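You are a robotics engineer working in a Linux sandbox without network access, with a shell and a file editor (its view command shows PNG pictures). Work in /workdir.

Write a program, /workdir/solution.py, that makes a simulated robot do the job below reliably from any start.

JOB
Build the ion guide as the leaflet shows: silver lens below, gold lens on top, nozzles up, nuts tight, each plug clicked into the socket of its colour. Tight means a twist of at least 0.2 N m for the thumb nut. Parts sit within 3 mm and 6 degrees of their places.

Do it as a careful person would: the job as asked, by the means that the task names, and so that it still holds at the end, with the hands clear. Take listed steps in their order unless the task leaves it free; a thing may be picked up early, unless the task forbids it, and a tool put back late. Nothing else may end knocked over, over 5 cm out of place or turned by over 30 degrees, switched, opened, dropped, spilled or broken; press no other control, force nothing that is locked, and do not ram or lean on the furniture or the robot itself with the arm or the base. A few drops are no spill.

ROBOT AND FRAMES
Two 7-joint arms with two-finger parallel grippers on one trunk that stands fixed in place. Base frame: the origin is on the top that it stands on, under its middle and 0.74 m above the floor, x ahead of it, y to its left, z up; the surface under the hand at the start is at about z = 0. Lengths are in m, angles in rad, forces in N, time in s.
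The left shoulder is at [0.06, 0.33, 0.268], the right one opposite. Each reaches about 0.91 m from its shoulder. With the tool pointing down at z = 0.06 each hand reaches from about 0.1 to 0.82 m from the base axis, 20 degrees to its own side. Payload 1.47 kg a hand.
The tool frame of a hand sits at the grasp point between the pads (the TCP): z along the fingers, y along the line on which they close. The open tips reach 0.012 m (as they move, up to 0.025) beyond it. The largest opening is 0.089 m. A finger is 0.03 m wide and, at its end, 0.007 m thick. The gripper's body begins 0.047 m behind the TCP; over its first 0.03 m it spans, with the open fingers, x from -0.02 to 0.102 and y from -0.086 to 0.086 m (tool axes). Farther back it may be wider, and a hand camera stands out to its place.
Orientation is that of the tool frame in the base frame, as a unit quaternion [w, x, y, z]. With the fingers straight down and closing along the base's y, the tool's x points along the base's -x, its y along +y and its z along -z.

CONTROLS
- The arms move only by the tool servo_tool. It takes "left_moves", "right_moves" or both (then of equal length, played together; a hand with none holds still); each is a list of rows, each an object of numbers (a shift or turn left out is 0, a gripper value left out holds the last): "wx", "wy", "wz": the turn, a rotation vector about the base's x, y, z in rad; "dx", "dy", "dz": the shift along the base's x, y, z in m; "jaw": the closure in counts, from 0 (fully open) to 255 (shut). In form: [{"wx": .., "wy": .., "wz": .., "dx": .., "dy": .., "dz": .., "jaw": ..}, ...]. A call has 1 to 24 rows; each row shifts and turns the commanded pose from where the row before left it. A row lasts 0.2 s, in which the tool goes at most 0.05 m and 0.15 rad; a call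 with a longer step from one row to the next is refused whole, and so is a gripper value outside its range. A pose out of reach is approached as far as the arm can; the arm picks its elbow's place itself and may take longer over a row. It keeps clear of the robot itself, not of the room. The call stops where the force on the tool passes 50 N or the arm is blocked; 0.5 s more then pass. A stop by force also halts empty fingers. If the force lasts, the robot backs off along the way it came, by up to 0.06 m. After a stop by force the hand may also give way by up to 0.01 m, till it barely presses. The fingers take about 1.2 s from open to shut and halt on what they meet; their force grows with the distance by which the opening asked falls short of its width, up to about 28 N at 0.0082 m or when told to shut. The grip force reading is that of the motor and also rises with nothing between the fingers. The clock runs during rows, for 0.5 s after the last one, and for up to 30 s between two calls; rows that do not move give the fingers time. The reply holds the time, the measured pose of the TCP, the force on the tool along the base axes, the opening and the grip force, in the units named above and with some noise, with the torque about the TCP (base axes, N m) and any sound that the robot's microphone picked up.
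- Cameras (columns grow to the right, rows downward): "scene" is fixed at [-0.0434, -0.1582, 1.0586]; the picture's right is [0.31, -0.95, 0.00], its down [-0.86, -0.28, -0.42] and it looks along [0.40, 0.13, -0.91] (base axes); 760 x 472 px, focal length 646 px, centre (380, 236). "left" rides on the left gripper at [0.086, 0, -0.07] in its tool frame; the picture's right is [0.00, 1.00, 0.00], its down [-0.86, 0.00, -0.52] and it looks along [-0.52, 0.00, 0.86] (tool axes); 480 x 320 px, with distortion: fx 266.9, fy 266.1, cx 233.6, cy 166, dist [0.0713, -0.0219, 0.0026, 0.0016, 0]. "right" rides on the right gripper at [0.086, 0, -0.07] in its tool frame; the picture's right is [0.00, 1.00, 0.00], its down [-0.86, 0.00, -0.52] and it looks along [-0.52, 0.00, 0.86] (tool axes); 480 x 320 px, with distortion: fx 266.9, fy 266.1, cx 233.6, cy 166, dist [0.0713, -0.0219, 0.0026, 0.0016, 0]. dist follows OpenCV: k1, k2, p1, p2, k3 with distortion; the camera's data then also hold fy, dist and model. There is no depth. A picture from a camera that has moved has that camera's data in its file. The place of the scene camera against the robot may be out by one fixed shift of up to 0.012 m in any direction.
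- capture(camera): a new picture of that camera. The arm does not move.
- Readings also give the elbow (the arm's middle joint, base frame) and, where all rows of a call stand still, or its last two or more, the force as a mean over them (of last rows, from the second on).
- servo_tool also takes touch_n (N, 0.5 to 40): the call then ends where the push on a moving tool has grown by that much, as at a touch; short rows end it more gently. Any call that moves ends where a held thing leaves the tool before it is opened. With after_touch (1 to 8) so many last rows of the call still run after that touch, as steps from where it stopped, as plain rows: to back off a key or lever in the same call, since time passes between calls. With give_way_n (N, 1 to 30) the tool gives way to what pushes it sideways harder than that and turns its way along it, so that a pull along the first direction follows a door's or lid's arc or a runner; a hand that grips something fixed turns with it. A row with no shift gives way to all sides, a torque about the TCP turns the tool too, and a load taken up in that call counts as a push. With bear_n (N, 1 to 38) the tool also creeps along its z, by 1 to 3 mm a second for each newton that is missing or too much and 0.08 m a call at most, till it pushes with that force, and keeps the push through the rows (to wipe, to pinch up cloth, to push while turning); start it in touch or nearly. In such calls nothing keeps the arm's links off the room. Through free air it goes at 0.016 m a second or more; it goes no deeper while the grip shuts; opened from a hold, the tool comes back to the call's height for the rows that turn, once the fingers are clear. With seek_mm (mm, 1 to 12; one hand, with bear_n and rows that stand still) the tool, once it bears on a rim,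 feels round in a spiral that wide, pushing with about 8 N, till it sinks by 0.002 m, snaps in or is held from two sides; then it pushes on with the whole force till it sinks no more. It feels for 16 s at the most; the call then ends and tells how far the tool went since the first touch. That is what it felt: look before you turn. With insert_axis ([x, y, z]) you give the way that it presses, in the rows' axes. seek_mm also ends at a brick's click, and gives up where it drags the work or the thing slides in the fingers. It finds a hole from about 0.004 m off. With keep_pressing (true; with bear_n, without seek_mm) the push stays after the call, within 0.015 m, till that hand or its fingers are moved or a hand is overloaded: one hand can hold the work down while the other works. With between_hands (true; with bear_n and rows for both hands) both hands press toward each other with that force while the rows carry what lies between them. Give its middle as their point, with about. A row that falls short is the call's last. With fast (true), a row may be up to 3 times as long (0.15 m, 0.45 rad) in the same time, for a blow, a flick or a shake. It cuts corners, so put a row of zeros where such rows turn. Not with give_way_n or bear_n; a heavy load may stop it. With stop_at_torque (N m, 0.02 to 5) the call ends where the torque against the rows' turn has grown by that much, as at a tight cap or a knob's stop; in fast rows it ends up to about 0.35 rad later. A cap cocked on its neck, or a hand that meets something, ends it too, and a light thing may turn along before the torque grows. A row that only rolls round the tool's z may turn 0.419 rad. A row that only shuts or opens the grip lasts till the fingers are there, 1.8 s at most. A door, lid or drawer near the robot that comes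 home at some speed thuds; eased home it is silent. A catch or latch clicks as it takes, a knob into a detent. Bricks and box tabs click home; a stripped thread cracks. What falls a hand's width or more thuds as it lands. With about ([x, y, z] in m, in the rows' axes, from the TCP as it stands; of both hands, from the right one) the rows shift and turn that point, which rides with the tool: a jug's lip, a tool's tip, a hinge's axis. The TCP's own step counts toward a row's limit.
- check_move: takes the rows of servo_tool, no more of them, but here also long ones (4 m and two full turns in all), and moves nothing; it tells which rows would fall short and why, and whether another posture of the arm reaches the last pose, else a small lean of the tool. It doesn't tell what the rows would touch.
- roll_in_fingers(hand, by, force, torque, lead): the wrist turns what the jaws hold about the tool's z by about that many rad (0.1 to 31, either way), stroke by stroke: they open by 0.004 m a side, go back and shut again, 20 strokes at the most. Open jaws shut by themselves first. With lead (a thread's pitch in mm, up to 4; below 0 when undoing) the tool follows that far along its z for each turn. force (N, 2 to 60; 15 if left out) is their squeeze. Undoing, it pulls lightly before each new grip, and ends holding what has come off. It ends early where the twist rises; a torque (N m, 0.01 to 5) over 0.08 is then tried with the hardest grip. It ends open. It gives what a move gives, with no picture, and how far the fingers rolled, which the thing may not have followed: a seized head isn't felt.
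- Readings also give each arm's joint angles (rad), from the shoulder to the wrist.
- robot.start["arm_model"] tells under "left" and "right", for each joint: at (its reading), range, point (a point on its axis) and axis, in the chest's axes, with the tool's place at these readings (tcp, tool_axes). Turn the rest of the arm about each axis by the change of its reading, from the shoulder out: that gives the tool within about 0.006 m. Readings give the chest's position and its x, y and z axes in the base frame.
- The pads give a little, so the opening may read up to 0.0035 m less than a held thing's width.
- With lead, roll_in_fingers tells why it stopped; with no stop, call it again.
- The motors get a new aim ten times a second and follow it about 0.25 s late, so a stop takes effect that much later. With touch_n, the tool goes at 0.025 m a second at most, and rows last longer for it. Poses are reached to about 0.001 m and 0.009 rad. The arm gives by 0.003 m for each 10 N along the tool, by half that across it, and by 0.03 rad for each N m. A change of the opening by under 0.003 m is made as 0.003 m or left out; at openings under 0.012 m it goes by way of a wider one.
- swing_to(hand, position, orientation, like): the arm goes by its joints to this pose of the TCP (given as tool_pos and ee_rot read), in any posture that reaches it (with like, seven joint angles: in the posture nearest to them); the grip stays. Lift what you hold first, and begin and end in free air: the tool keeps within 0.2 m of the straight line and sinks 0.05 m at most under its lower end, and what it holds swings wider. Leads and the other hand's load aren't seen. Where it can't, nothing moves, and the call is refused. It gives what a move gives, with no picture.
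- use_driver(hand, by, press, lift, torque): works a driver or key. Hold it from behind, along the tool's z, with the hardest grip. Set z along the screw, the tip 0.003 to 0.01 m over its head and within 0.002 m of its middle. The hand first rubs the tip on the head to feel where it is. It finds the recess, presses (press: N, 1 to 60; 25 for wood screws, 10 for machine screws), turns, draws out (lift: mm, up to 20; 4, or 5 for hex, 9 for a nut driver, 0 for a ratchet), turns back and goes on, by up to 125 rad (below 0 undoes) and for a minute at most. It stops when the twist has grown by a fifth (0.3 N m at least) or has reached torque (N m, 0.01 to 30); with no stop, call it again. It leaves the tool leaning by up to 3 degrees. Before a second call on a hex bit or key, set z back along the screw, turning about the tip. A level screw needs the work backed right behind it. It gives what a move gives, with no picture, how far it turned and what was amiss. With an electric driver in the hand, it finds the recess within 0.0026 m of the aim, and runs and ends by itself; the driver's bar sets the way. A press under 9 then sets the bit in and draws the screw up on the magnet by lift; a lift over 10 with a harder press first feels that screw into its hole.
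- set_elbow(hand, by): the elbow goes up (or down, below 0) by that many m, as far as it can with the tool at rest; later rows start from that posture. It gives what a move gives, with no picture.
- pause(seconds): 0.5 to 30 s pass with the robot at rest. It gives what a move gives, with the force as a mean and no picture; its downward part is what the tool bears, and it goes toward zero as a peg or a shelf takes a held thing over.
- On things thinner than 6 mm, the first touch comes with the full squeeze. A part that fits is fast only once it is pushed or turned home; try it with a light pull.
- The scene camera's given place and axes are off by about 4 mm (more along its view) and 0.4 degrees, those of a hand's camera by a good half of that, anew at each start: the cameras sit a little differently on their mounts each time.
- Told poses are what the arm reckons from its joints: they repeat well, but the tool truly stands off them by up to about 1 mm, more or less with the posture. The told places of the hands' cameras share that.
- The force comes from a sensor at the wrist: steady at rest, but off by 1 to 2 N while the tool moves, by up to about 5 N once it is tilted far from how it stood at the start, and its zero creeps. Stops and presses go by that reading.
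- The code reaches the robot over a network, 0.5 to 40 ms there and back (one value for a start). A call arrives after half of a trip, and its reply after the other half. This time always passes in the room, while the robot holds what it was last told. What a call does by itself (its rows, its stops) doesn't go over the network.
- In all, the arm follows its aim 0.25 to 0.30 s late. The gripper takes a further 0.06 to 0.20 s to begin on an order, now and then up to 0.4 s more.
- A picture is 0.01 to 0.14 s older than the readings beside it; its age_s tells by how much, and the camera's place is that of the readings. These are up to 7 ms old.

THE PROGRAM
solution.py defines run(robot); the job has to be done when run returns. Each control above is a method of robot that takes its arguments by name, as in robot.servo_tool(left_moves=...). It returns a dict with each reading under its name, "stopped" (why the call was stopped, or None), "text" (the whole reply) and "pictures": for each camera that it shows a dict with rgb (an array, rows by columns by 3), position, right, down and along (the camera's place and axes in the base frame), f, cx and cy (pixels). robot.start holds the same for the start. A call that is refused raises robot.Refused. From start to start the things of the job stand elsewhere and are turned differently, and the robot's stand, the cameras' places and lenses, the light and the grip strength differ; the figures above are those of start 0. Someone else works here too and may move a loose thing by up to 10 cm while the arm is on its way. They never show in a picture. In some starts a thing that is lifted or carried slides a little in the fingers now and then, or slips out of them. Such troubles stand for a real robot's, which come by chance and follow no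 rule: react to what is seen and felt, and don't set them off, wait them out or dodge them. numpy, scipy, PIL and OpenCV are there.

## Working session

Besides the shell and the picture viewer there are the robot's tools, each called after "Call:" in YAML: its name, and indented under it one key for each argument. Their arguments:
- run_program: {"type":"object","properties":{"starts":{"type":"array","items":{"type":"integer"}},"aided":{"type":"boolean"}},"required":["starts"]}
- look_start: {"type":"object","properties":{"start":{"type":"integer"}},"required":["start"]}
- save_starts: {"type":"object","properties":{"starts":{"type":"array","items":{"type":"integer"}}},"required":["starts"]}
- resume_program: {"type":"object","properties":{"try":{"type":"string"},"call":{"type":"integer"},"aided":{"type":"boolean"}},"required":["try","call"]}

Start 0 reads:
clock: 0.0
left_tool_pos: [0.5267, 0.0865, 0.352]
left_ee_rot: [-0.001, 0.001, 1.0, 0.0]
left_contact_force: [0.0, 0.0, 0.0]
left_ft_torque: [0.0, 0.0, 0.0]
left_opening: 0.0889
left_finger_force: 0.1
left_joint angles: [0.113, 0.19, 0.421, 1.47, -0.077, 1.499, -2.609]
left_elbow: [0.16, 0.2969, 0.5469]
right_tool_pos: [0.4057, -0.2229, 0.3124]
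right_ee_rot: [0.001, 0.001, 1.0, 0.0]
right_contact_force: [0.0, 0.0, 0.0]
right_ft_torque: [0.0, 0.0, 0.0]
right_opening: 0.0889
right_finger_force: 0.0
right_joint angles: [1.356, -0.635, -0.791, 2.166, -0.438, 1.463, -2.417]
right_elbow: [0.066, -0.4791, 0.5259]
chest position: [0.0, -0.0001, 0.2679]
chest axes: [[1.0, -0.0002, 0.0], [0.0002, 1.0, 0.0], [0.0, 0.0, 1.0]]
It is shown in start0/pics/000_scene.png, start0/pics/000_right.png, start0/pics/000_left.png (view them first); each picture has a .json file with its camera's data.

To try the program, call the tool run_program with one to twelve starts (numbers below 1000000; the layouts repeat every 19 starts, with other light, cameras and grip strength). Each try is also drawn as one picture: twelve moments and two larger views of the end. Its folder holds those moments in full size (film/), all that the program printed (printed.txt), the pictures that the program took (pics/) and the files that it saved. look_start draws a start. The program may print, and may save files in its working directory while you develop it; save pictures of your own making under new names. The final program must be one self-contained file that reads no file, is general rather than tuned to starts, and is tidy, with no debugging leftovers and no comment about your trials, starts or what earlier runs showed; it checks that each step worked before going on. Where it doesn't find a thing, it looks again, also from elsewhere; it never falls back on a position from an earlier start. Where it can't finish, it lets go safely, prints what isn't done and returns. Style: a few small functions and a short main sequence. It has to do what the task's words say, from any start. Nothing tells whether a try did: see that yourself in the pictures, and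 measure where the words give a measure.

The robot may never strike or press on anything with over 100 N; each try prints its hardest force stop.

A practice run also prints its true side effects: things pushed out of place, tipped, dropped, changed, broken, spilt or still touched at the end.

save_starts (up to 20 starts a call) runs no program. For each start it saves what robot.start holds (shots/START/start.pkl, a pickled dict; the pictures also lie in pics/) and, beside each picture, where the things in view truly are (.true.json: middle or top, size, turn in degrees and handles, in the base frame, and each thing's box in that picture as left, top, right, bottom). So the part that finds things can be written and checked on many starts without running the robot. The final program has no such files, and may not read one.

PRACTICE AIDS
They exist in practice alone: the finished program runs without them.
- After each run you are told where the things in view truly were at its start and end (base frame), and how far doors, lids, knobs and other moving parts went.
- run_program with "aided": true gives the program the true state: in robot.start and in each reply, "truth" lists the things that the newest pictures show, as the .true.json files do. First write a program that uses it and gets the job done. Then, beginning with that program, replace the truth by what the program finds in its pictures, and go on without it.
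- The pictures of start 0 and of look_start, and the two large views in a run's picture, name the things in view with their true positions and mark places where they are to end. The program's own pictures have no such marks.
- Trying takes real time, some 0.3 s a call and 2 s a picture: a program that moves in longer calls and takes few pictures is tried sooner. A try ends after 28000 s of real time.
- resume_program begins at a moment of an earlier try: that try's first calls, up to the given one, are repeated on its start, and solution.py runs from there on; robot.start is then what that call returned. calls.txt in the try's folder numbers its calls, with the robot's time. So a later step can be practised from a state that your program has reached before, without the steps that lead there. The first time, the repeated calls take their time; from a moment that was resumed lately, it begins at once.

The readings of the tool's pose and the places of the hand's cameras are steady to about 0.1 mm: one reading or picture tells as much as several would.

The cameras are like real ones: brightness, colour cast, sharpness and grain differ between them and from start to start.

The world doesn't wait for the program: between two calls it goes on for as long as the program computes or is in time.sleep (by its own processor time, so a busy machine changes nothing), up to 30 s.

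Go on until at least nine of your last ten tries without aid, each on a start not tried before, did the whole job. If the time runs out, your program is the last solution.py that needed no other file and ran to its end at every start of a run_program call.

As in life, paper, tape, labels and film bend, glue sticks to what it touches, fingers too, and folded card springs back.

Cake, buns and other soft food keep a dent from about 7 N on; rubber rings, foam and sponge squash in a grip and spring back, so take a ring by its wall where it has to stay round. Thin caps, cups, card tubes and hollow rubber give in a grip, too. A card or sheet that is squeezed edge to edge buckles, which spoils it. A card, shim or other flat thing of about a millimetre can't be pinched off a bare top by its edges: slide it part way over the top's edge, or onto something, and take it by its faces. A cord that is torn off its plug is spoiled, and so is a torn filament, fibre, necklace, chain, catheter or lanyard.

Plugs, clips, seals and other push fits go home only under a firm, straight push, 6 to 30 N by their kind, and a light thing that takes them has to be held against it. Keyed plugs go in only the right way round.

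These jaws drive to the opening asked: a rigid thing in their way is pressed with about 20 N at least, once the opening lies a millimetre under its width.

```bash
cd /workdir; ls -laR . | head -60; nproc; free -g; python3 -c "import sys; print(sys.version)"; pip list 2>/dev/null
```

```text
.:
total 16
drwxr-xr-x  4 agent agent 4096 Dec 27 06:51 .
drwxr-xr-x 22 root  root  4096 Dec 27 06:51 ..
drwxr-xr-x  2 agent agent 4096 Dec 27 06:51 pics
drwxr-xr-x  3 agent agent 4096 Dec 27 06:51 start0

./pics:
total 8
drwxr-xr-x 2 agent agent 4096 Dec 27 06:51 .
drwxr-xr-x 4 agent agent 4096 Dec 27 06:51 ..

./start0:
total 12
drwxr-xr-x 3 agent agent 4096 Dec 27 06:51 .
drwxr-xr-x 4 agent agent 4096 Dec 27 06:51 ..
drwxr-xr-x 2 agent agent 4096 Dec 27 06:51 pics

./start0/pics:
total 920
drwxr-xr-x 2 agent agent   4096 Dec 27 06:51 .
drwxr-xr-x 3 agent agent   4096 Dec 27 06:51 ..
-rw-r--r-- 1 agent agent    272 Jan  1  1970 000_left.json
-rw-r--r-- 1 agent agent 226926 Jan  1  1970 000_left.png
-rw-r--r-- 1 agent agent    276 Jan  1  1970 000_right.json
-rw-r--r-- 1 agent agent 183550 Jan  1  1970 000_right.png
-rw-r--r-- 1 agent agent    200 Jan  1  1970 000_scene.json
-rw-r--r-- 1 agent agent 506355 Jan  1  1970 000_scene.png
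2
               total        used        free      shared  buff/cache   available
Mem:               3           0           3           0           0           3
Swap:              0           0           0
3.13.15 (main, Aug  5 2026, 12:25:43) [GCC 15.3.0]
```

View /workdir/start0/pics/000_scene.png

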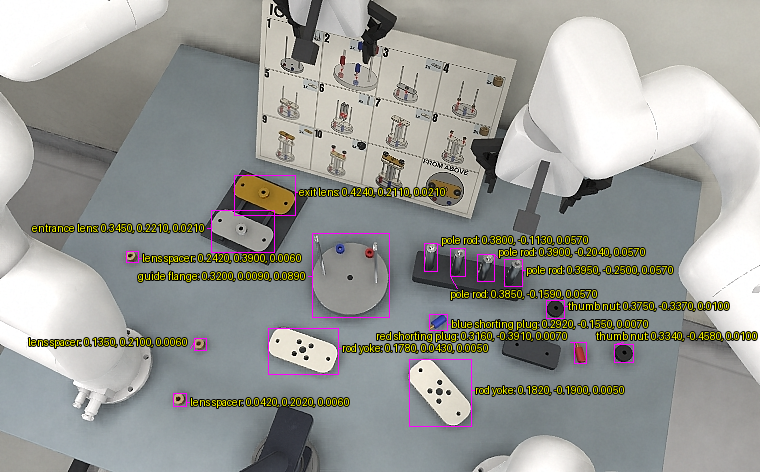

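View /workdir/start0/pics/000_right.png

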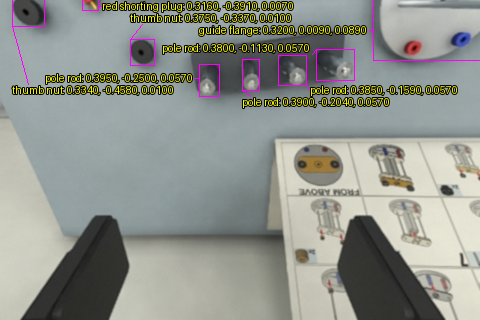

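View /workdir/start0/pics/000_left.png

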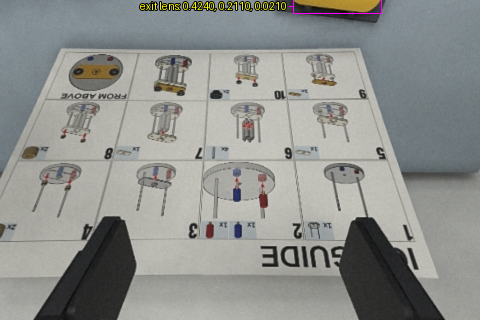

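Call:
save_starts:
  starts: [0,1,2,3,4,5,6,7,8,9,10,11,12,13,14,15,16,17,18]

```text
shots/0: start.pkl, pics/000_scene.true.json, pics/000_right.true.json, pics/000_left.true.json
shots/1: start.pkl, pics/000_scene.true.json, pics/000_right.true.json, pics/000_left.true.json
shots/2: start.pkl, pics/000_scene.true.json, pics/000_right.true.json, pics/000_left.true.json
shots/3: start.pkl, pics/000_scene.true.json, pics/000_right.true.json, pics/000_left.true.json
shots/4: start.pkl, pics/000_scene.true.json, pics/000_right.true.json, pics/000_left.true.json
shots/5: start.pkl, pics/000_scene.true.json, pics/000_right.true.json, pics/000_left.true.json
shots/6: start.pkl, pics/000_scene.true.json, pics/000_right.true.json, pics/000_left.true.json
shots/7: start.pkl, pics/000_scene.true.json, pics/000_right.true.json, pics/000_left.true.json
shots/8: start.pkl, pics/000_scene.true.json, pics/000_right.true.json, pics/000_left.true.json
shots/9: start.pkl, pics/000_scene.true.json, pics/000_right.true.json, pics/000_left.true.json
shots/10: start.pkl, pics/000_scene.true.json, pics/000_right.true.json, pics/000_left.true.json
shots/11: start.pkl, pics/000_scene.true.json, pics/000_right.true.json, pics/000_left.true.json
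shots/12: start.pkl, pics/000_scene.true.json, pics/000_right.true.json, pics/000_left.true.json
shots/13: start.pkl, pics/000_scene.true.json, pics/000_right.true.json, pics/000_left.true.json
shots/14: start.pkl, pics/000_scene.true.json, pics/000_right.true.json, pics/000_left.true.json
shots/15: start.pkl, pics/000_scene.true.json, pics/000_right.true.json, pics/000_left.true.json
shots/16: start.pkl, pics/000_scene.true.json, pics/000_right.true.json, pics/000_left.true.json
shots/17: start.pkl, pics/000_scene.true.json, pics/000_right.true.json, pics/000_left.true.json
shots/18: start.pkl, pics/000_scene.true.json, pics/000_right.true.json, pics/000_left.true.json
```

```bash
cd /workdir; cat start0/pics/*.json; python3 -c "
import numpy, scipy, cv2, PIL
print(numpy.__version__, scipy.__version__, cv2.__version__, PIL.__version__)"; python3 -c "import matplotlib; print(matplotlib.__version__)"; python3 -c "import torch"; python3 -c "import sklearn"; which gcc g++
```

```text
{"position": [0.4414, 0.087, 0.4218], "right": [0.0017, 1.0, -0.0004], "down": [0.8565, -0.0013, 0.516], "along": [0.516, -0.0012, -0.8565], "f": 266.9, "cx": 233.6, "cy": 166.0, "fy": 266.1, "dist": [0.0713, -0.0219, 0.0026, 0.0016, 0], "model": "radial", "age_s": 0.026}{"position": [0.3197, -0.2233, 0.3828], "right": [0.0021, 1.0, -0.0004], "down": [0.8554, -0.0016, 0.5179], "along": [0.5179, -0.0013, -0.8554], "f": 266.9, "cx": 233.6, "cy": 166.0, "fy": 266.1, "dist": [0.0713, -0.0219, 0.0026, 0.0016, 0], "model": "radial", "age_s": 0.035}{"position": [-0.0434, -0.1582, 1.0586], "right": [0.3073, -0.9516, 0.0], "down": [-0.8648, -0.2793, -0.4173], "along": [0.3971, 0.1283, -0.9087], "f": 646.1, "cx": 380.0, "cy": 236.0, "age_s": 0.027}2.3.5 1.16.1 4.12.0 12.3.0Traceback (most recent call last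):
  File "<string>", line 1, in <module>
    import matplotlib; print(matplotlib.__version__)
    ^^^^^^^^^^^^^^^^^
ModuleNotFoundError: No module named 'matplotlib'
Traceback (most recent call last):
  File "<string>", line 1, in <module>
    import torch
ModuleNotFoundError: No module named 'torch'
Traceback (most recent call last):
  File "<string>", line 1, in <module>
    import sklearn
ModuleNotFoundError: No module named 'sklearn'
which: no gcc in (/usr/local/sbin:/usr/local/bin:/usr/sbin:/usr/bin:/sbin:/bin)
which: no g++ in (/usr/local/sbin:/usr/local/bin:/usr/sbin:/usr/bin:/sbin:/bin)
```

```bash
cd /workdir; ls -R shots/0; cat shots/0/pics/000_scene.true.json; echo; python3 -c "
import pickle
d=pickle.load(open('shots/0/start.pkl','rb'))
for k,v in d.items():
    if k=='pictures':
        for c,p in v.items(): print(c,{a:(b.shape if hasattr(b,'shape') and a=='rgb' else b) for a,b in p.items()})
    else: print(k,':',v)
"
```

```text
shots/0:
pics
start.pkl

shots/0/pics:
000_left.json
000_left.png
000_left.true.json
000_right.json
000_right.png
000_right.true.json
000_scene.json
000_scene.png
000_scene.true.json
{"time_s": 0.0, "things": [{"name": "guide flange", "centre": [0.32, 0.009, 0.089], "size": [0.132, 0.132, 0.178], "yaw": 99.0, "tilt": 0, "foot_top_z": [0.0, 0.178], "box": [312, 233, 389, 317]}, {"name": "entrance lens", "centre": [0.345, 0.221, 0.021], "size": [0.114, 0.05, 0.012], "yaw": -97.0, "tilt": 0, "foot_top_z": [0.015, 0.027], "box": [211, 210, 274, 252]}, {"name": "exit lens", "centre": [0.424, 0.211, 0.021], "size": [0.114, 0.05, 0.012], "yaw": -97.0, "tilt": 0, "foot_top_z": [0.015, 0.027], "box": [234, 175, 295, 215]}, {"name": "rod yoke", "centre": [0.178, 0.043, 0.005], "size": [0.114, 0.05, 0.01], "yaw": -91.0, "tilt": 0, "foot_top_z":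 [0.0, 0.01], "box": [268, 328, 338, 374]}, {"name": "rod yoke", "centre": [0.182, -0.19, 0.005], "size": [0.114, 0.05, 0.01], "yaw": -122.0, "tilt": 0, "foot_top_z": [0.0, 0.01], "box": [409, 359, 471, 426]}, {"name": "lens spacer", "centre": [0.242, 0.39, 0.006], "size": [0.017, 0.017, 0.012], "yaw": 128.0, "tilt": 0, "foot_top_z": [0.0, 0.012], "box": [126, 251, 138, 262]}, {"name": "lens spacer", "centre": [0.042, 0.202, 0.006], "size": [0.017, 0.017, 0.012], "yaw": -164.0, "tilt": 0, "foot_top_z": [0.0, 0.012], "box": [173, 393, 186, 406]}, {"name": "lens spacer", "centre": [0.135, 0.21, 0.006], "size": [0.017, 0.017, 0.012], "yaw": 52.0, "tilt": 0, "foot_top_z": [0.0, 0.012], "box": [194, 338, 206, 350]}, {"name": "pole rod", "centre": [0.38, -0.113, 0.057], "size": [0.016, 0.016, 0.108], "yaw": -84.0, "tilt": 0, "foot_top_z": [0.003, 0.111], "box": [424, 243, 437, 271]}, {"name": "pole rod", "centre": [0.385, -0.159, 0.057], "size": [0.016, 0.016, 0.108], "yaw": -84.0, "tilt": 0, "foot_top_z": [0.003, 0.111], "box": [450, 248, 465, 276]}, {"name": "pole rod", "centre": [0.39, -0.204, 0.057], "size": [0.016, 0.016, 0.108], "yaw": -84.0, "tilt": 0, "foot_top_z": [0.003, 0.111], "box": [477, 254, 494, 281]}, {"name": "pole rod", "centre": [0.395, -0.25, 0.057], "size": [0.016, 0.016, 0.108], "yaw": -84.0, "tilt": 0, "foot_top_z": [0.003, 0.111], "box": [504, 259, 522, 286]}, {"name": "thumb nut", "centre": [0.375, -0.337, 0.01], "size": [0.027, 0.027, 0.02], "yaw": -83.0, "tilt": 0, "foot_top_z": [0.0, 0.02], "box": [546, 300, 564, 318]}, {"name": "thumb nut", "centre": [0.334, -0.458, 0.01], "size": [0.027, 0.027, 0.02], "yaw": -26.0, "tilt": 0, "foot_top_z": [0.0, 0.02], "box": [614, 344, 633, 362]}, {"name": "red shorting plug", "centre": [0.316, -0.391, 0.007], "size":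 [0.014, 0.014, 0.033], "yaw": 26.0, "tilt": 90, "foot_top_z": [0.0, 0.014], "box": [574, 342, 586, 363]}, {"name": "blue shorting plug", "centre": [0.292, -0.155, 0.007], "size": [0.014, 0.014, 0.033], "yaw": 144.0, "tilt": 90, "foot_top_z": [0.0, 0.014], "box": [429, 314, 447, 330]}]}
stopped : None
text : clock: 0.0
left_tool_pos: [0.5267, 0.0865, 0.352]
left_ee_rot: [-0.001, 0.001, 1.0, 0.0]
left_contact_force: [0.0, 0.0, 0.0]
left_ft_torque: [0.0, 0.0, 0.0]
left_opening: 0.0889
left_finger_force: 0.1
left_joint angles: [0.113, 0.19, 0.421, 1.47, -0.077, 1.499, -2.609]
left_elbow: [0.16, 0.2969, 0.5469]
right_tool_pos: [0.4057, -0.2229, 0.3124]
right_ee_rot: [0.001, 0.001, 1.0, 0.0]
right_contact_force: [0.0, 0.0, 0.0]
right_ft_torque: [0.0, 0.0, 0.0]
right_opening: 0.0889
right_finger_force: 0.0
right_joint angles: [1.356, -0.635, -0.791, 2.166, -0.438, 1.463, -2.417]
right_elbow: [0.066, -0.4791, 0.5259]
chest position: [0.0, -0.0001, 0.2679]
chest axes: [[1.0, -0.0002, 0.0], [0.0002, 1.0, 0.0], [0.0, 0.0, 1.0]]
clock : 0.0
left_tool_pos : [0.5267, 0.0865, 0.352]
left_ee_rot : [-0.001, 0.001, 1.0, 0.0]
left_contact_force : [0.0, 0.0, 0.0]
left_ft_torque : [0.0, 0.0, 0.0]
left_opening : 0.0889
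left_finger_force : 0.1
left_joint angles : [0.113, 0.19, 0.421, 1.47, -0.077, 1.499, -2.609]
left_elbow : [0.16, 0.2969, 0.5469]
right_tool_pos : [0.4057, -0.2229, 0.3124]
right_ee_rot : [0.001, 0.001, 1.0, 0.0]
right_contact_force : [0.0, 0.0, 0.0]
right_ft_torque : [0.0, 0.0, 0.0]
right_opening : 0.0889
right_finger_force : 0.0
right_joint angles : [1.356, -0.635, -0.791, 2.166, -0.438, 1.463, -2.417]
right_elbow : [0.066, -0.4791, 0.5259]
chest position : [0.0, -0.0001, 0.2679]
chest axes : [[1.0, -0.0002, 0.0], [0.0002, 1.0, 0.0], [0.0, 0.0, 1.0]]
scene {'position': array([-0.0434, -0.1582,  1.0586]), 'right': array([ 0.3073, -0.9516,  0.    ]), 'down': array([-0.8648, -0.2793, -0.4173]), 'along': array([ 0.3971,  0.1283, -0.9087]), 'f': 646.1, 'cx': 380.0, 'cy': 236.0, 'age_s': 0.027, 'rgb': (472, 760, 3)}
right {'position': array([ 0.3197, -0.2233,  0.3828]), 'right': array([ 2.1e-03,  1.0e+00, -4.0e-04]), 'down': array([ 0.8554, -0.0016,  0.5179]), 'along': array([ 0.5179, -0.0013, -0.8554]), 'f': 266.9, 'cx': 233.6, 'cy': 166.0, 'fy': 266.1, 'dist': array([ 0.0713, -0.0219,  0.0026,  0.0016,  0.    ]), 'model': 'radial', 'age_s': 0.035, 'rgb': (320, 480, 3)}
left {'position': array([0.4414, 0.087 , 0.4218]), 'right': array([ 1.7e-03,  1.0e+00, -4.0e-04]), 'down': array([ 0.8565, -0.0013,  0.516 ]), 'along': array([ 0.516 , -0.0012, -0.8565]), 'f': 266.9, 'cx': 233.6, 'cy': 166.0, 'fy': 266.1, 'dist': array([ 0.0713, -0.0219,  0.0026,  0.0016,  0.    ]), 'model': 'radial', 'age_s': 0.026, 'rgb': (320, 480, 3)}
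arm_model : {'left': {'at': [0.11414, 0.19111, 0.42045, 1.46939, -0.07697, 1.49837, -2.60874], 'range': [[-3.05433, 3.05433], [-2.02458, 2.05949], [-3.05433, 3.05433], [-0.05236, 3.15905], [-3.05433, 3.05433], [-1.65806, 3.10669], [-3.05433, 3.05433]], 'point': [[0.06, 0.33, 0.0], [0.06, 0.33, 0.0], [0.1153, 0.3237, 0.2877], [0.1596, 0.297, 0.2786], [0.4616, 0.1256, 0.3306], [0.4616, 0.1256, 0.3306], [0.527, 0.0869, 0.2335]], 'axis': [[0.0, 0.0, -1.0], [0.1139, 0.9935, 0.0], [-0.1886, 0.0216, -0.9818], [0.5021, 0.8613, -0.0775], [-0.8587, 0.5072, 0.0731], [0.5085, 0.8611, -0.0008], [0.0011, 0.0003, 1.0]], 'slides': [False, False, False, False, False, False, False], 'tcp': [0.5268, 0.0869, 0.0838], 'tool_axes': [[-1.0, 0.0007, 0.0011], [0.0007, 1.0, -0.0003], [-0.0011, -0.0003, -1.0]]}, 'right': {'at': [1.35647, -0.6346, -0.79098, 2.16683, -0.4386, 1.46276, -2.41763], 'range': [[-3.05433, 3.05433], [-2.02458, 2.05949], [-3.05433, 3.05433], [-0.05236, 3.15905], [-3.05433, 3.05433], [-1.65806, 3.10669], [-3.05433, 3.05433]], 'point': [[0.06, -0.33, 0.0], [0.06, -0.33, 0.0], [0.023, -0.4997, 0.236], [0.0658, -0.4786, 0.2579], [0.3486, -0.273, 0.291], [0.3486, -0.273, 0.291], [0.4056, -0.2227, 0.194]], 'axis': [[0.0, 0.0, 1.0], [-0.9771, 0.2128, 0.0], [-0.1261, -0.5792, 0.8053], [-0.5652, 0.7092, 0.4215], [0.7455, 0.6578, -0.1071], [-0.6617, 0.7498, -0.0007], [0.0009, -0.0001, -1.0]], 'slides': [False, False, False, False, False, False, False], 'tcp': [0.4058, -0.2227, 0.0442], 'tool_axes': [[-1.0, 0.0008, -0.0009], [0.0008, 1.0, -0.0001], [0.0009, -0.0001, -1.0]]}}
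```

View /workdir/shots/0/pics/000_scene.png

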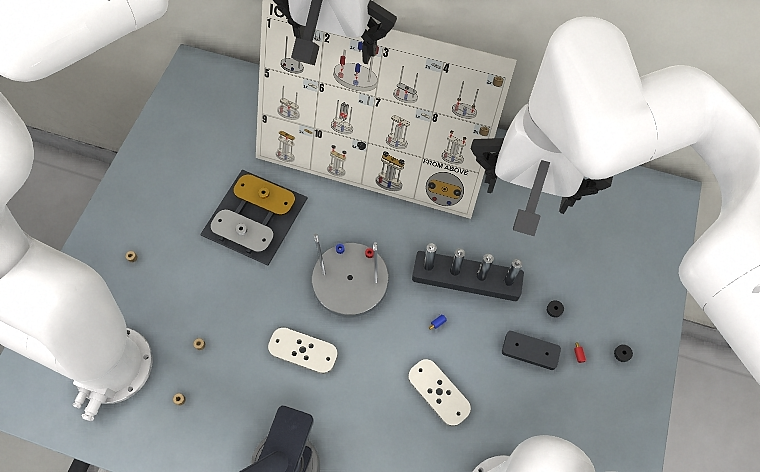

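```bash
cd /workdir; mkdir -p dev; cat > dev/mont.py <<'E'
import sys
from PIL import Image, ImageDraw
def mont(files, out, cols=2, scale=1.0, labels=None):
    ims=[Image.open(f).convert('RGB') if isinstance(f,str) else Image.fromarray(f) for f in files]
    ims=[i.resize((int(i.width*scale),int(i.height*scale)),Image.LANCZOS) for i in ims]
    w=max(i.width for i in ims);h=max(i.height for i in ims)
    rows=(len(ims)+cols-1)//cols
    M=Image.new('RGB',(w*cols,h*rows))
    d=ImageDraw.Draw(M)
    for k,i in enumerate(ims):
        M.paste(i,((k%cols)*w,(k//cols)*h))
        d.text(((k%cols)*w+3,(k//cols)*h+3),str(labels[k]) if labels else (files[k][-28:] if isinstance(files[k],str) else str(k)),fill=(255,0,255))
    M.save(out)
if __name__=='__main__':
    mont(sys.argv[4:],sys.argv[1],int(sys.argv[2]),float(sys.argv[3]))
E
python3 dev/mont.py dev/m1.png 2 1 shots/{1,2,3,4,5,6}/pics/000_scene.png
python3 dev/mont.py dev/m2.png 2 1 shots/{7,8,9,10,11,12}/pics/000_scene.png
python3 dev/mont.py dev/m3.png 2 1 shots/{13,14,15,16,17,18}/pics/000_scene.png
python3 - <<'E'
import json
for s in range(19):
    seen={}
    for c in ['scene','left','right']:
        for t in json.load(open(f'shots/{s}/pics/000_{c}.true.json'))['things']:
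            seen[(t['name'],tuple(t['centre']))]=t
    print('---',s)
    for k,t in sorted(seen.items()):
        if s<3 or t['name']!='pole rod': print('  ',t['name'],t['centre'],t['size'] if s<3 or 'flange' in t['name'] else '',t['yaw'],t['tilt'] or '')
E
```

```text
--- 0
   blue shorting plug [0.292, -0.155, 0.007] [0.014, 0.014, 0.033] 144.0 90
   entrance lens [0.345, 0.221, 0.021] [0.114, 0.05, 0.012] -97.0 
   exit lens [0.424, 0.211, 0.021] [0.114, 0.05, 0.012] -97.0 
   guide flange [0.32, 0.009, 0.089] [0.132, 0.132, 0.178] 99.0 
   lens spacer [0.042, 0.202, 0.006] [0.017, 0.017, 0.012] -164.0 
   lens spacer [0.135, 0.21, 0.006] [0.017, 0.017, 0.012] 52.0 
   lens spacer [0.242, 0.39, 0.006] [0.017, 0.017, 0.012] 128.0 
   pole rod [0.38, -0.113, 0.057] [0.016, 0.016, 0.108] -84.0 
   pole rod [0.385, -0.159, 0.057] [0.016, 0.016, 0.108] -84.0 
   pole rod [0.39, -0.204, 0.057] [0.016, 0.016, 0.108] -84.0 
   pole rod [0.395, -0.25, 0.057] [0.016, 0.016, 0.108] -84.0 
   red shorting plug [0.316, -0.391, 0.007] [0.014, 0.014, 0.033] 26.0 90
   rod yoke [0.178, 0.043, 0.005] [0.114, 0.05, 0.01] -91.0 
   rod yoke [0.182, -0.19, 0.005] [0.114, 0.05, 0.01] -122.0 
   thumb nut [0.334, -0.458, 0.01] [0.027, 0.027, 0.02] -26.0 
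   thumb nut [0.375, -0.337, 0.01] [0.027, 0.027, 0.02] -83.0 
--- 1
   blue shorting plug [0.229, -0.258, 0.007] [0.014, 0.014, 0.033] -33.0 90
   entrance lens [0.33, 0.185, 0.021] [0.114, 0.05, 0.012] -90.0 
   exit lens [0.41, 0.185, 0.021] [0.114, 0.05, 0.012] -90.0 
   guide flange [0.283, -0.01, 0.089] [0.132, 0.132, 0.178] -96.0 
   lens spacer [0.123, -0.027, 0.006] [0.017, 0.017, 0.012] -173.0 
   lens spacer [0.184, 0.447, 0.006] [0.017, 0.017, 0.012] 77.0 
   lens spacer [0.252, 0.213, 0.006] [0.017, 0.017, 0.012] 104.0 
   lens spacer [0.385, 0.006, 0.006] [0.017, 0.017, 0.012] 53.0 
   pole rod [0.403, -0.277, 0.057] [0.016, 0.016, 0.108] -102.0 
   pole rod [0.413, -0.232, 0.057] [0.016, 0.016, 0.108] -102.0 
   pole rod [0.423, -0.187, 0.057] [0.016, 0.016, 0.108] -102.0 
   pole rod [0.433, -0.142, 0.057] [0.016, 0.016, 0.108] -102.0 
   rod yoke [0.127, -0.215, 0.005] [0.114, 0.05, 0.01] -9.0 
   rod yoke [0.2, 0.292, 0.005] [0.114, 0.05, 0.01] 176.0 
   thumb nut [0.25, -0.172, 0.01] [0.027, 0.027, 0.02] -115.0 
   thumb nut [0.445, -0.393, 0.01] [0.027, 0.027, 0.02] 66.0 
--- 2
   entrance lens [0.292, 0.268, 0.021] [0.114, 0.05, 0.012] -80.0 
   exit lens [0.371, 0.281, 0.021] [0.114, 0.05, 0.012] -80.0 
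   guide flange [0.278, 0.085, 0.089] [0.132, 0.132, 0.178] -93.0 
   lens spacer [0.168, 0.093, 0.006] [0.017, 0.017, 0.012] 75.0 
   lens spacer [0.279, 0.427, 0.006] [0.017, 0.017, 0.012] -41.0 
   lens spacer [0.32, 0.538, 0.006] [0.017, 0.017, 0.012] -138.0 
   lens spacer [0.454, 0.425, 0.006] [0.017, 0.017, 0.012] -126.0 
   pole rod [0.39, -0.177, 0.057] [0.016, 0.016, 0.108] -93.0 
   pole rod [0.392, -0.131, 0.057] [0.016, 0.016, 0.108] -93.0 
   pole rod [0.395, -0.085, 0.057] [0.016, 0.016, 0.108] -93.0 
   pole rod [0.397, -0.039, 0.057] [0.016, 0.016, 0.108] -93.0 
   red shorting plug [0.234, -0.236, 0.007] [0.014, 0.014, 0.033] 49.0 90
   rod yoke [0.045, 0.172, 0.005] [0.114, 0.05, 0.01] 93.0 
   rod yoke [0.281, -0.064, 0.005] [0.114, 0.05, 0.01] -178.0 
   thumb nut [0.055, -0.101, 0.01] [0.027, 0.027, 0.02] -173.0 
   thumb nut [0.319, -0.306, 0.01] [0.027, 0.027, 0.02] 28.0 
--- 3
   entrance lens [0.328, 0.204, 0.021]  -87.0 
   exit lens [0.408, 0.208, 0.021]  -87.0 
   guide flange [0.306, 0.029, 0.089] [0.132, 0.132, 0.178] -87.0 
   lens spacer [0.079, 0.221, 0.006]  -81.0 
   lens spacer [0.204, 0.249, 0.006]  -14.0 
   lens spacer [0.21, 0.151, 0.006]  170.0 
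   lens spacer [0.237, 0.354, 0.006]  67.0 
   red shorting plug [0.204, -0.051, 0.007]  119.0 90
   rod yoke [0.094, -0.066, 0.005]  -84.0 
   rod yoke [0.529, 0.273, 0.005]  12.0 
   thumb nut [0.304, -0.408, 0.01]  -66.0 
   thumb nut [0.335, -0.092, 0.01]  -124.0 
--- 4
   blue shorting plug [0.506, -0.405, 0.007]  161.0 90
   entrance lens [0.345, 0.128, 0.021]  -104.0 
   exit lens [0.422, 0.108, 0.021]  -104.0 
   guide flange [0.318, -0.112, 0.089] [0.132, 0.132, 0.178] -107.0 
   lens spacer [0.116, 0.027, 0.006]  131.0 
   lens spacer [0.21, 0.151, 0.006]  -45.0 
   lens spacer [0.258, 0.3, 0.006]  165.0 
   lens spacer [0.263, 0.144, 0.006]  72.0 
   red shorting plug [0.244, -0.315, 0.007]  -25.0 90
   rod yoke [0.115, -0.087, 0.005]  -174.0 
   thumb nut [0.003, -0.255, 0.01]  -98.0 
   thumb nut [0.239, -0.409, 0.01]  -32.0 
--- 5
   entrance lens [0.249, 0.14, 0.021]  -96.0 
   exit lens [0.328, 0.131, 0.021]  -96.0 
   guide flange [0.341, -0.126, 0.089] [0.132, 0.132, 0.178] 78.0 
   lens spacer [0.117, 0.262, 0.006]  -150.0 
   lens spacer [0.216, 0.238, 0.006]  -171.0 
   lens spacer [0.24, 0.005, 0.006]  99.0 
   lens spacer [0.408, 0.196, 0.006]  22.0 
   red shorting plug [0.344, -0.447, 0.007]  -84.0 90
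   rod yoke [0.026, 0.127, 0.005]  108.0 
   rod yoke [0.121, -0.085, 0.005]  59.0 
   thumb nut [0.074, -0.237, 0.01]  87.0 
   thumb nut [0.388, -0.545, 0.01]  -74.0 
--- 6
   blue shorting plug [0.464, -0.309, 0.007]  137.0 90
   exit lens [0.425, 0.283, 0.021]  -89.0 
   guide flange [0.258, 0.083, 0.089] [0.132, 0.132, 0.178] 146.0 
   lens spacer [-0.003, 0.205, 0.006]  68.0 
   lens spacer [0.225, 0.457, 0.006]  -52.0 
   lens spacer [0.302, 0.507, 0.006]  54.0 
   red shorting plug [0.173, -0.293, 0.007]  -14.0 90
   rod stand [0.398, -0.135, 0.012]  -77.0 
   rod yoke [0.073, 0.121, 0.005]  -74.0 
   rod yoke [0.132, -0.136, 0.005]  113.0 
   thumb nut [0.366, -0.359, 0.01]  -94.0 
   thumb nut [0.479, -0.167, 0.01]  -119.0 
--- 7
   blue shorting plug [0.201, -0.16, 0.007]  -68.0 90
   entrance lens [0.331, 0.292, 0.021]  -87.0 
   exit lens [0.411, 0.296, 0.021]  -87.0 
   guide flange [0.274, 0.094, 0.089] [0.132, 0.132, 0.178] 94.0 
   ion guide leaflet [0.582, 0.017, 0.133]  -89.0 
   lens spacer [0.169, 0.228, 0.006]  119.0 
   lens spacer [0.375, 0.404, 0.006]  92.0 
   red shorting plug [0.09, 0.098, 0.007]  -109.0 90
   rod yoke [0.271, -0.039, 0.005]  158.0 
   rod yoke [0.276, 0.515, 0.005]  -59.0 
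   thumb nut [0.288, -0.363, 0.01]  -151.0 
   thumb nut [0.4, -0.28, 0.01]  40.0 
--- 8
   blue shorting plug [0.223, 0.033, 0.007]  35.0 90
   entrance lens [0.325, 0.272, 0.021]  -109.0 
   exit lens [0.401, 0.247, 0.021]  -109.0 
   guide flange [0.338, 0.071, 0.089] [0.132, 0.132, 0.178] -14.0 
   lens spacer [0.177, 0.318, 0.006]  -96.0 
   lens spacer [0.209, 0.109, 0.006]  -100.0 
   lens spacer [0.226, 0.373, 0.006]  -83.0 
   lens spacer [0.28, 0.452, 0.006]  132.0 
   red shorting plug [0.184, -0.019, 0.007]  119.0 90
   rod yoke [0.095, 0.142, 0.005]  -177.0 
   thumb nut [0.208, -0.382, 0.01]  -110.0 
   thumb nut [0.262, -0.089, 0.01]  179.0 
--- 9
   blue shorting plug [0.172, 0.048, 0.007]  154.0 90
   entrance lens [0.33, 0.185, 0.021]  -90.0 
   exit lens [0.41, 0.185, 0.021]  -90.0 
   guide flange [0.289, 0.014, 0.089] [0.132, 0.132, 0.178] -86.0 
   lens spacer [0.163, 0.185, 0.006]  97.0 
   lens spacer [0.234, 0.189, 0.006]  -95.0 
   lens spacer [0.484, 0.314, 0.006]  150.0 
   red shorting plug [0.56, -0.269, 0.007]  112.0 90
   rod yoke [0.127, -0.448, 0.005]  -76.0 
   rod yoke [0.427, -0.049, 0.005]  73.0 
   thumb nut [0.145, -0.119, 0.01]  163.0 
   thumb nut [0.429, -0.169, 0.01]  161.0 
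--- 10
   entrance lens [0.286, 0.08, 0.021]  -87.0 
   exit lens [0.366, 0.085, 0.021]  -87.0 
   guide flange [0.301, -0.092, 0.089] [0.132, 0.132, 0.178] -92.0 
   lens spacer [0.133, 0.032, 0.006]  -2.0 
   lens spacer [0.147, -0.206, 0.006]  -118.0 
   lens spacer [0.321, 0.28, 0.006]  -120.0 
   lens spacer [0.376, 0.219, 0.006]  -101.0 
   red shorting plug [0.293, -0.232, 0.007]  100.0 90
   rod yoke [0.17, 0.287, 0.005]  67.0 
   rod yoke [0.215, -0.242, 0.005]  83.0 
   thumb nut [0.368, -0.479, 0.01]  -121.0 
   thumb nut [0.474, -0.373, 0.01]  150.0 
--- 11
   entrance lens [0.334, 0.252, 0.021]  -111.0 
   exit lens [0.409, 0.224, 0.021]  -111.0 
   guide flange [0.243, 0.049, 0.089] [0.132, 0.132, 0.178] -6.0 
   lens spacer [0.221, 0.378, 0.006]  -174.0 
   lens spacer [0.239, 0.287, 0.006]  -51.0 
   lens spacer [0.351, 0.363, 0.006]  77.0 
   lens spacer [0.464, 0.432, 0.006]  108.0 
   red shorting plug [0.51, -0.19, 0.007]  -153.0 90
   rod yoke [0.095, 0.194, 0.005]  -82.0 
   rod yoke [0.103, -0.156, 0.005]  -98.0 
   thumb nut [0.095, -0.001, 0.01]  168.0 
   thumb nut [0.271, -0.373, 0.01]  20.0 
--- 12
   entrance lens [0.278, 0.102, 0.021]  -85.0 
   exit lens [0.358, 0.108, 0.021]  -85.0 
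   guide flange [0.306, -0.089, 0.089] [0.132, 0.132, 0.178] -175.0 
   lens spacer [0.095, 0.073, 0.006]  73.0 
   lens spacer [0.172, 0.089, 0.006]  67.0 
   lens spacer [0.266, 0.298, 0.006]  90.0 
   lens spacer [0.507, 0.189, 0.006]  165.0 
   red shorting plug [0.341, -0.297, 0.007]  38.0 90
   rod yoke [0.148, -0.048, 0.005]  178.0 
   rod yoke [0.225, -0.274, 0.005]  -118.0 
   thumb nut [0.191, -0.157, 0.01]  144.0 
   thumb nut [0.442, -0.465, 0.01]  179.0 
--- 13
   blue shorting plug [0.242, -0.191, 0.007]  158.0 90
   entrance lens [0.331, 0.317, 0.021]  -101.0 
   exit lens [0.409, 0.302, 0.021]  -101.0 
   guide flange [0.218, 0.094, 0.089] [0.132, 0.132, 0.178] 165.0 
   lens spacer [0.109, 0.246, 0.006]  60.0 
   lens spacer [0.255, 0.377, 0.006]  -166.0 
   lens spacer [0.392, 0.529, 0.006]  -33.0 
   lens spacer [0.419, 0.119, 0.006]  74.0 
   red shorting plug [0.281, -0.093, 0.007]  159.0 90
   rod yoke [0.128, -0.078, 0.005]  18.0 
   thumb nut [0.127, -0.191, 0.01]  21.0 
   thumb nut [0.374, 0.083, 0.01]  103.0 
--- 14
   blue shorting plug [0.252, 0.025, 0.007]  -32.0 90
   entrance lens [0.27, 0.355, 0.021]  -100.0 
   exit lens [0.349, 0.341, 0.021]  -100.0 
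   guide flange [0.341, 0.133, 0.089] [0.132, 0.132, 0.178] 12.0 
   ion guide leaflet [0.536, 0.142, 0.133]  -89.0 
   lens spacer [-0.001, 0.257, 0.006]  7.0 
   lens spacer [0.19, 0.232, 0.006]  -36.0 
   red shorting plug [0.11, 0.014, 0.007]  88.0 90
   rod yoke [0.101, 0.556, 0.005]  109.0 
   rod yoke [0.171, 0.075, 0.005]  -85.0 
   thumb nut [0.385, -0.192, 0.01]  -102.0 
   thumb nut [0.411, -0.112, 0.01]  160.0 
--- 15
   blue shorting plug [0.203, -0.335, 0.007]  45.0 90
   entrance lens [0.335, 0.094, 0.021]  -97.0 
   exit lens [0.415, 0.084, 0.021]  -97.0 
   guide flange [0.359, -0.111, 0.089] [0.132, 0.132, 0.178] 169.0 
   ion guide leaflet [0.587, -0.135, 0.133]  -91.0 
   lens spacer [0.103, 0.055, 0.006]  136.0 
   lens spacer [0.116, 0.261, 0.006]  115.0 
   lens spacer [0.175, 0.21, 0.006]  -6.0 
   lens spacer [0.192, 0.035, 0.006]  104.0 
   red shorting plug [0.553, -0.374, 0.007]  11.0 90
   rod yoke [0.127, -0.206, 0.005]  -155.0 
   rod yoke [0.228, -0.081, 0.005]  -89.0 
--- 16
   blue shorting plug [0.45, -0.11, 0.007]  93.0 90
   entrance lens [0.297, 0.044, 0.021]  -101.0 
   exit lens [0.376, 0.028, 0.021]  -101.0 
   guide flange [0.272, -0.17, 0.089] [0.132, 0.132, 0.178] 2.0 
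   lens spacer [0.032, 0.252, 0.006]  47.0 
   lens spacer [0.077, 0.162, 0.006]  45.0 
   lens spacer [0.421, -0.154, 0.006]  -76.0 
   red shorting plug [0.17, -0.283, 0.007]  -46.0 90
   rod yoke [0.171, 0.157, 0.005]  -170.0 
   rod yoke [0.267, -0.549, 0.005]  -125.0 
   thumb nut [0.189, -0.334, 0.01]  -39.0 
   thumb nut [0.303, -0.301, 0.01]  100.0 
--- 17
   entrance lens [0.347, 0.088, 0.021]  -104.0 
   exit lens [0.425, 0.069, 0.021]  -104.0 
   guide flange [0.402, -0.115, 0.089] [0.132, 0.132, 0.178] 170.0 
   lens spacer [0.073, 0.223, 0.006]  -139.0 
   lens spacer [0.172, 0.356, 0.006]  -159.0 
   lens spacer [0.211, 0.111, 0.006]  -159.0 
   lens spacer [0.243, 0.201, 0.006]  145.0 
   red shorting plug [0.466, -0.337, 0.007]  -139.0 90
   rod yoke [0.08, -0.179, 0.005]  114.0 
   rod yoke [0.361, 0.293, 0.005]  22.0 
   thumb nut [0.205, -0.172, 0.01]  -107.0 
   thumb nut [0.279, -0.313, 0.01]  -60.0 
--- 18
   entrance lens [0.288, 0.102, 0.021]  -90.0 
   exit lens [0.368, 0.101, 0.021]  -90.0 
   guide flange [0.359, -0.126, 0.089] [0.132, 0.132, 0.178] -18.0 
   lens spacer [0.228, -0.114, 0.006]  -67.0 
   lens spacer [0.237, 0.233, 0.006]  -80.0 
   lens spacer [0.27, 0.359, 0.006]  -87.0 
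   lens spacer [0.354, 0.208, 0.006]  113.0 
   red shorting plug [0.198, -0.368, 0.007]  149.0 90
   rod yoke [0.128, -0.033, 0.005]  -31.0 
   rod yoke [0.197, -0.463, 0.005]  -88.0 
   thumb nut [0.117, -0.437, 0.01]  -61.0 
   thumb nut [0.316, -0.493, 0.01]  1.0 
```

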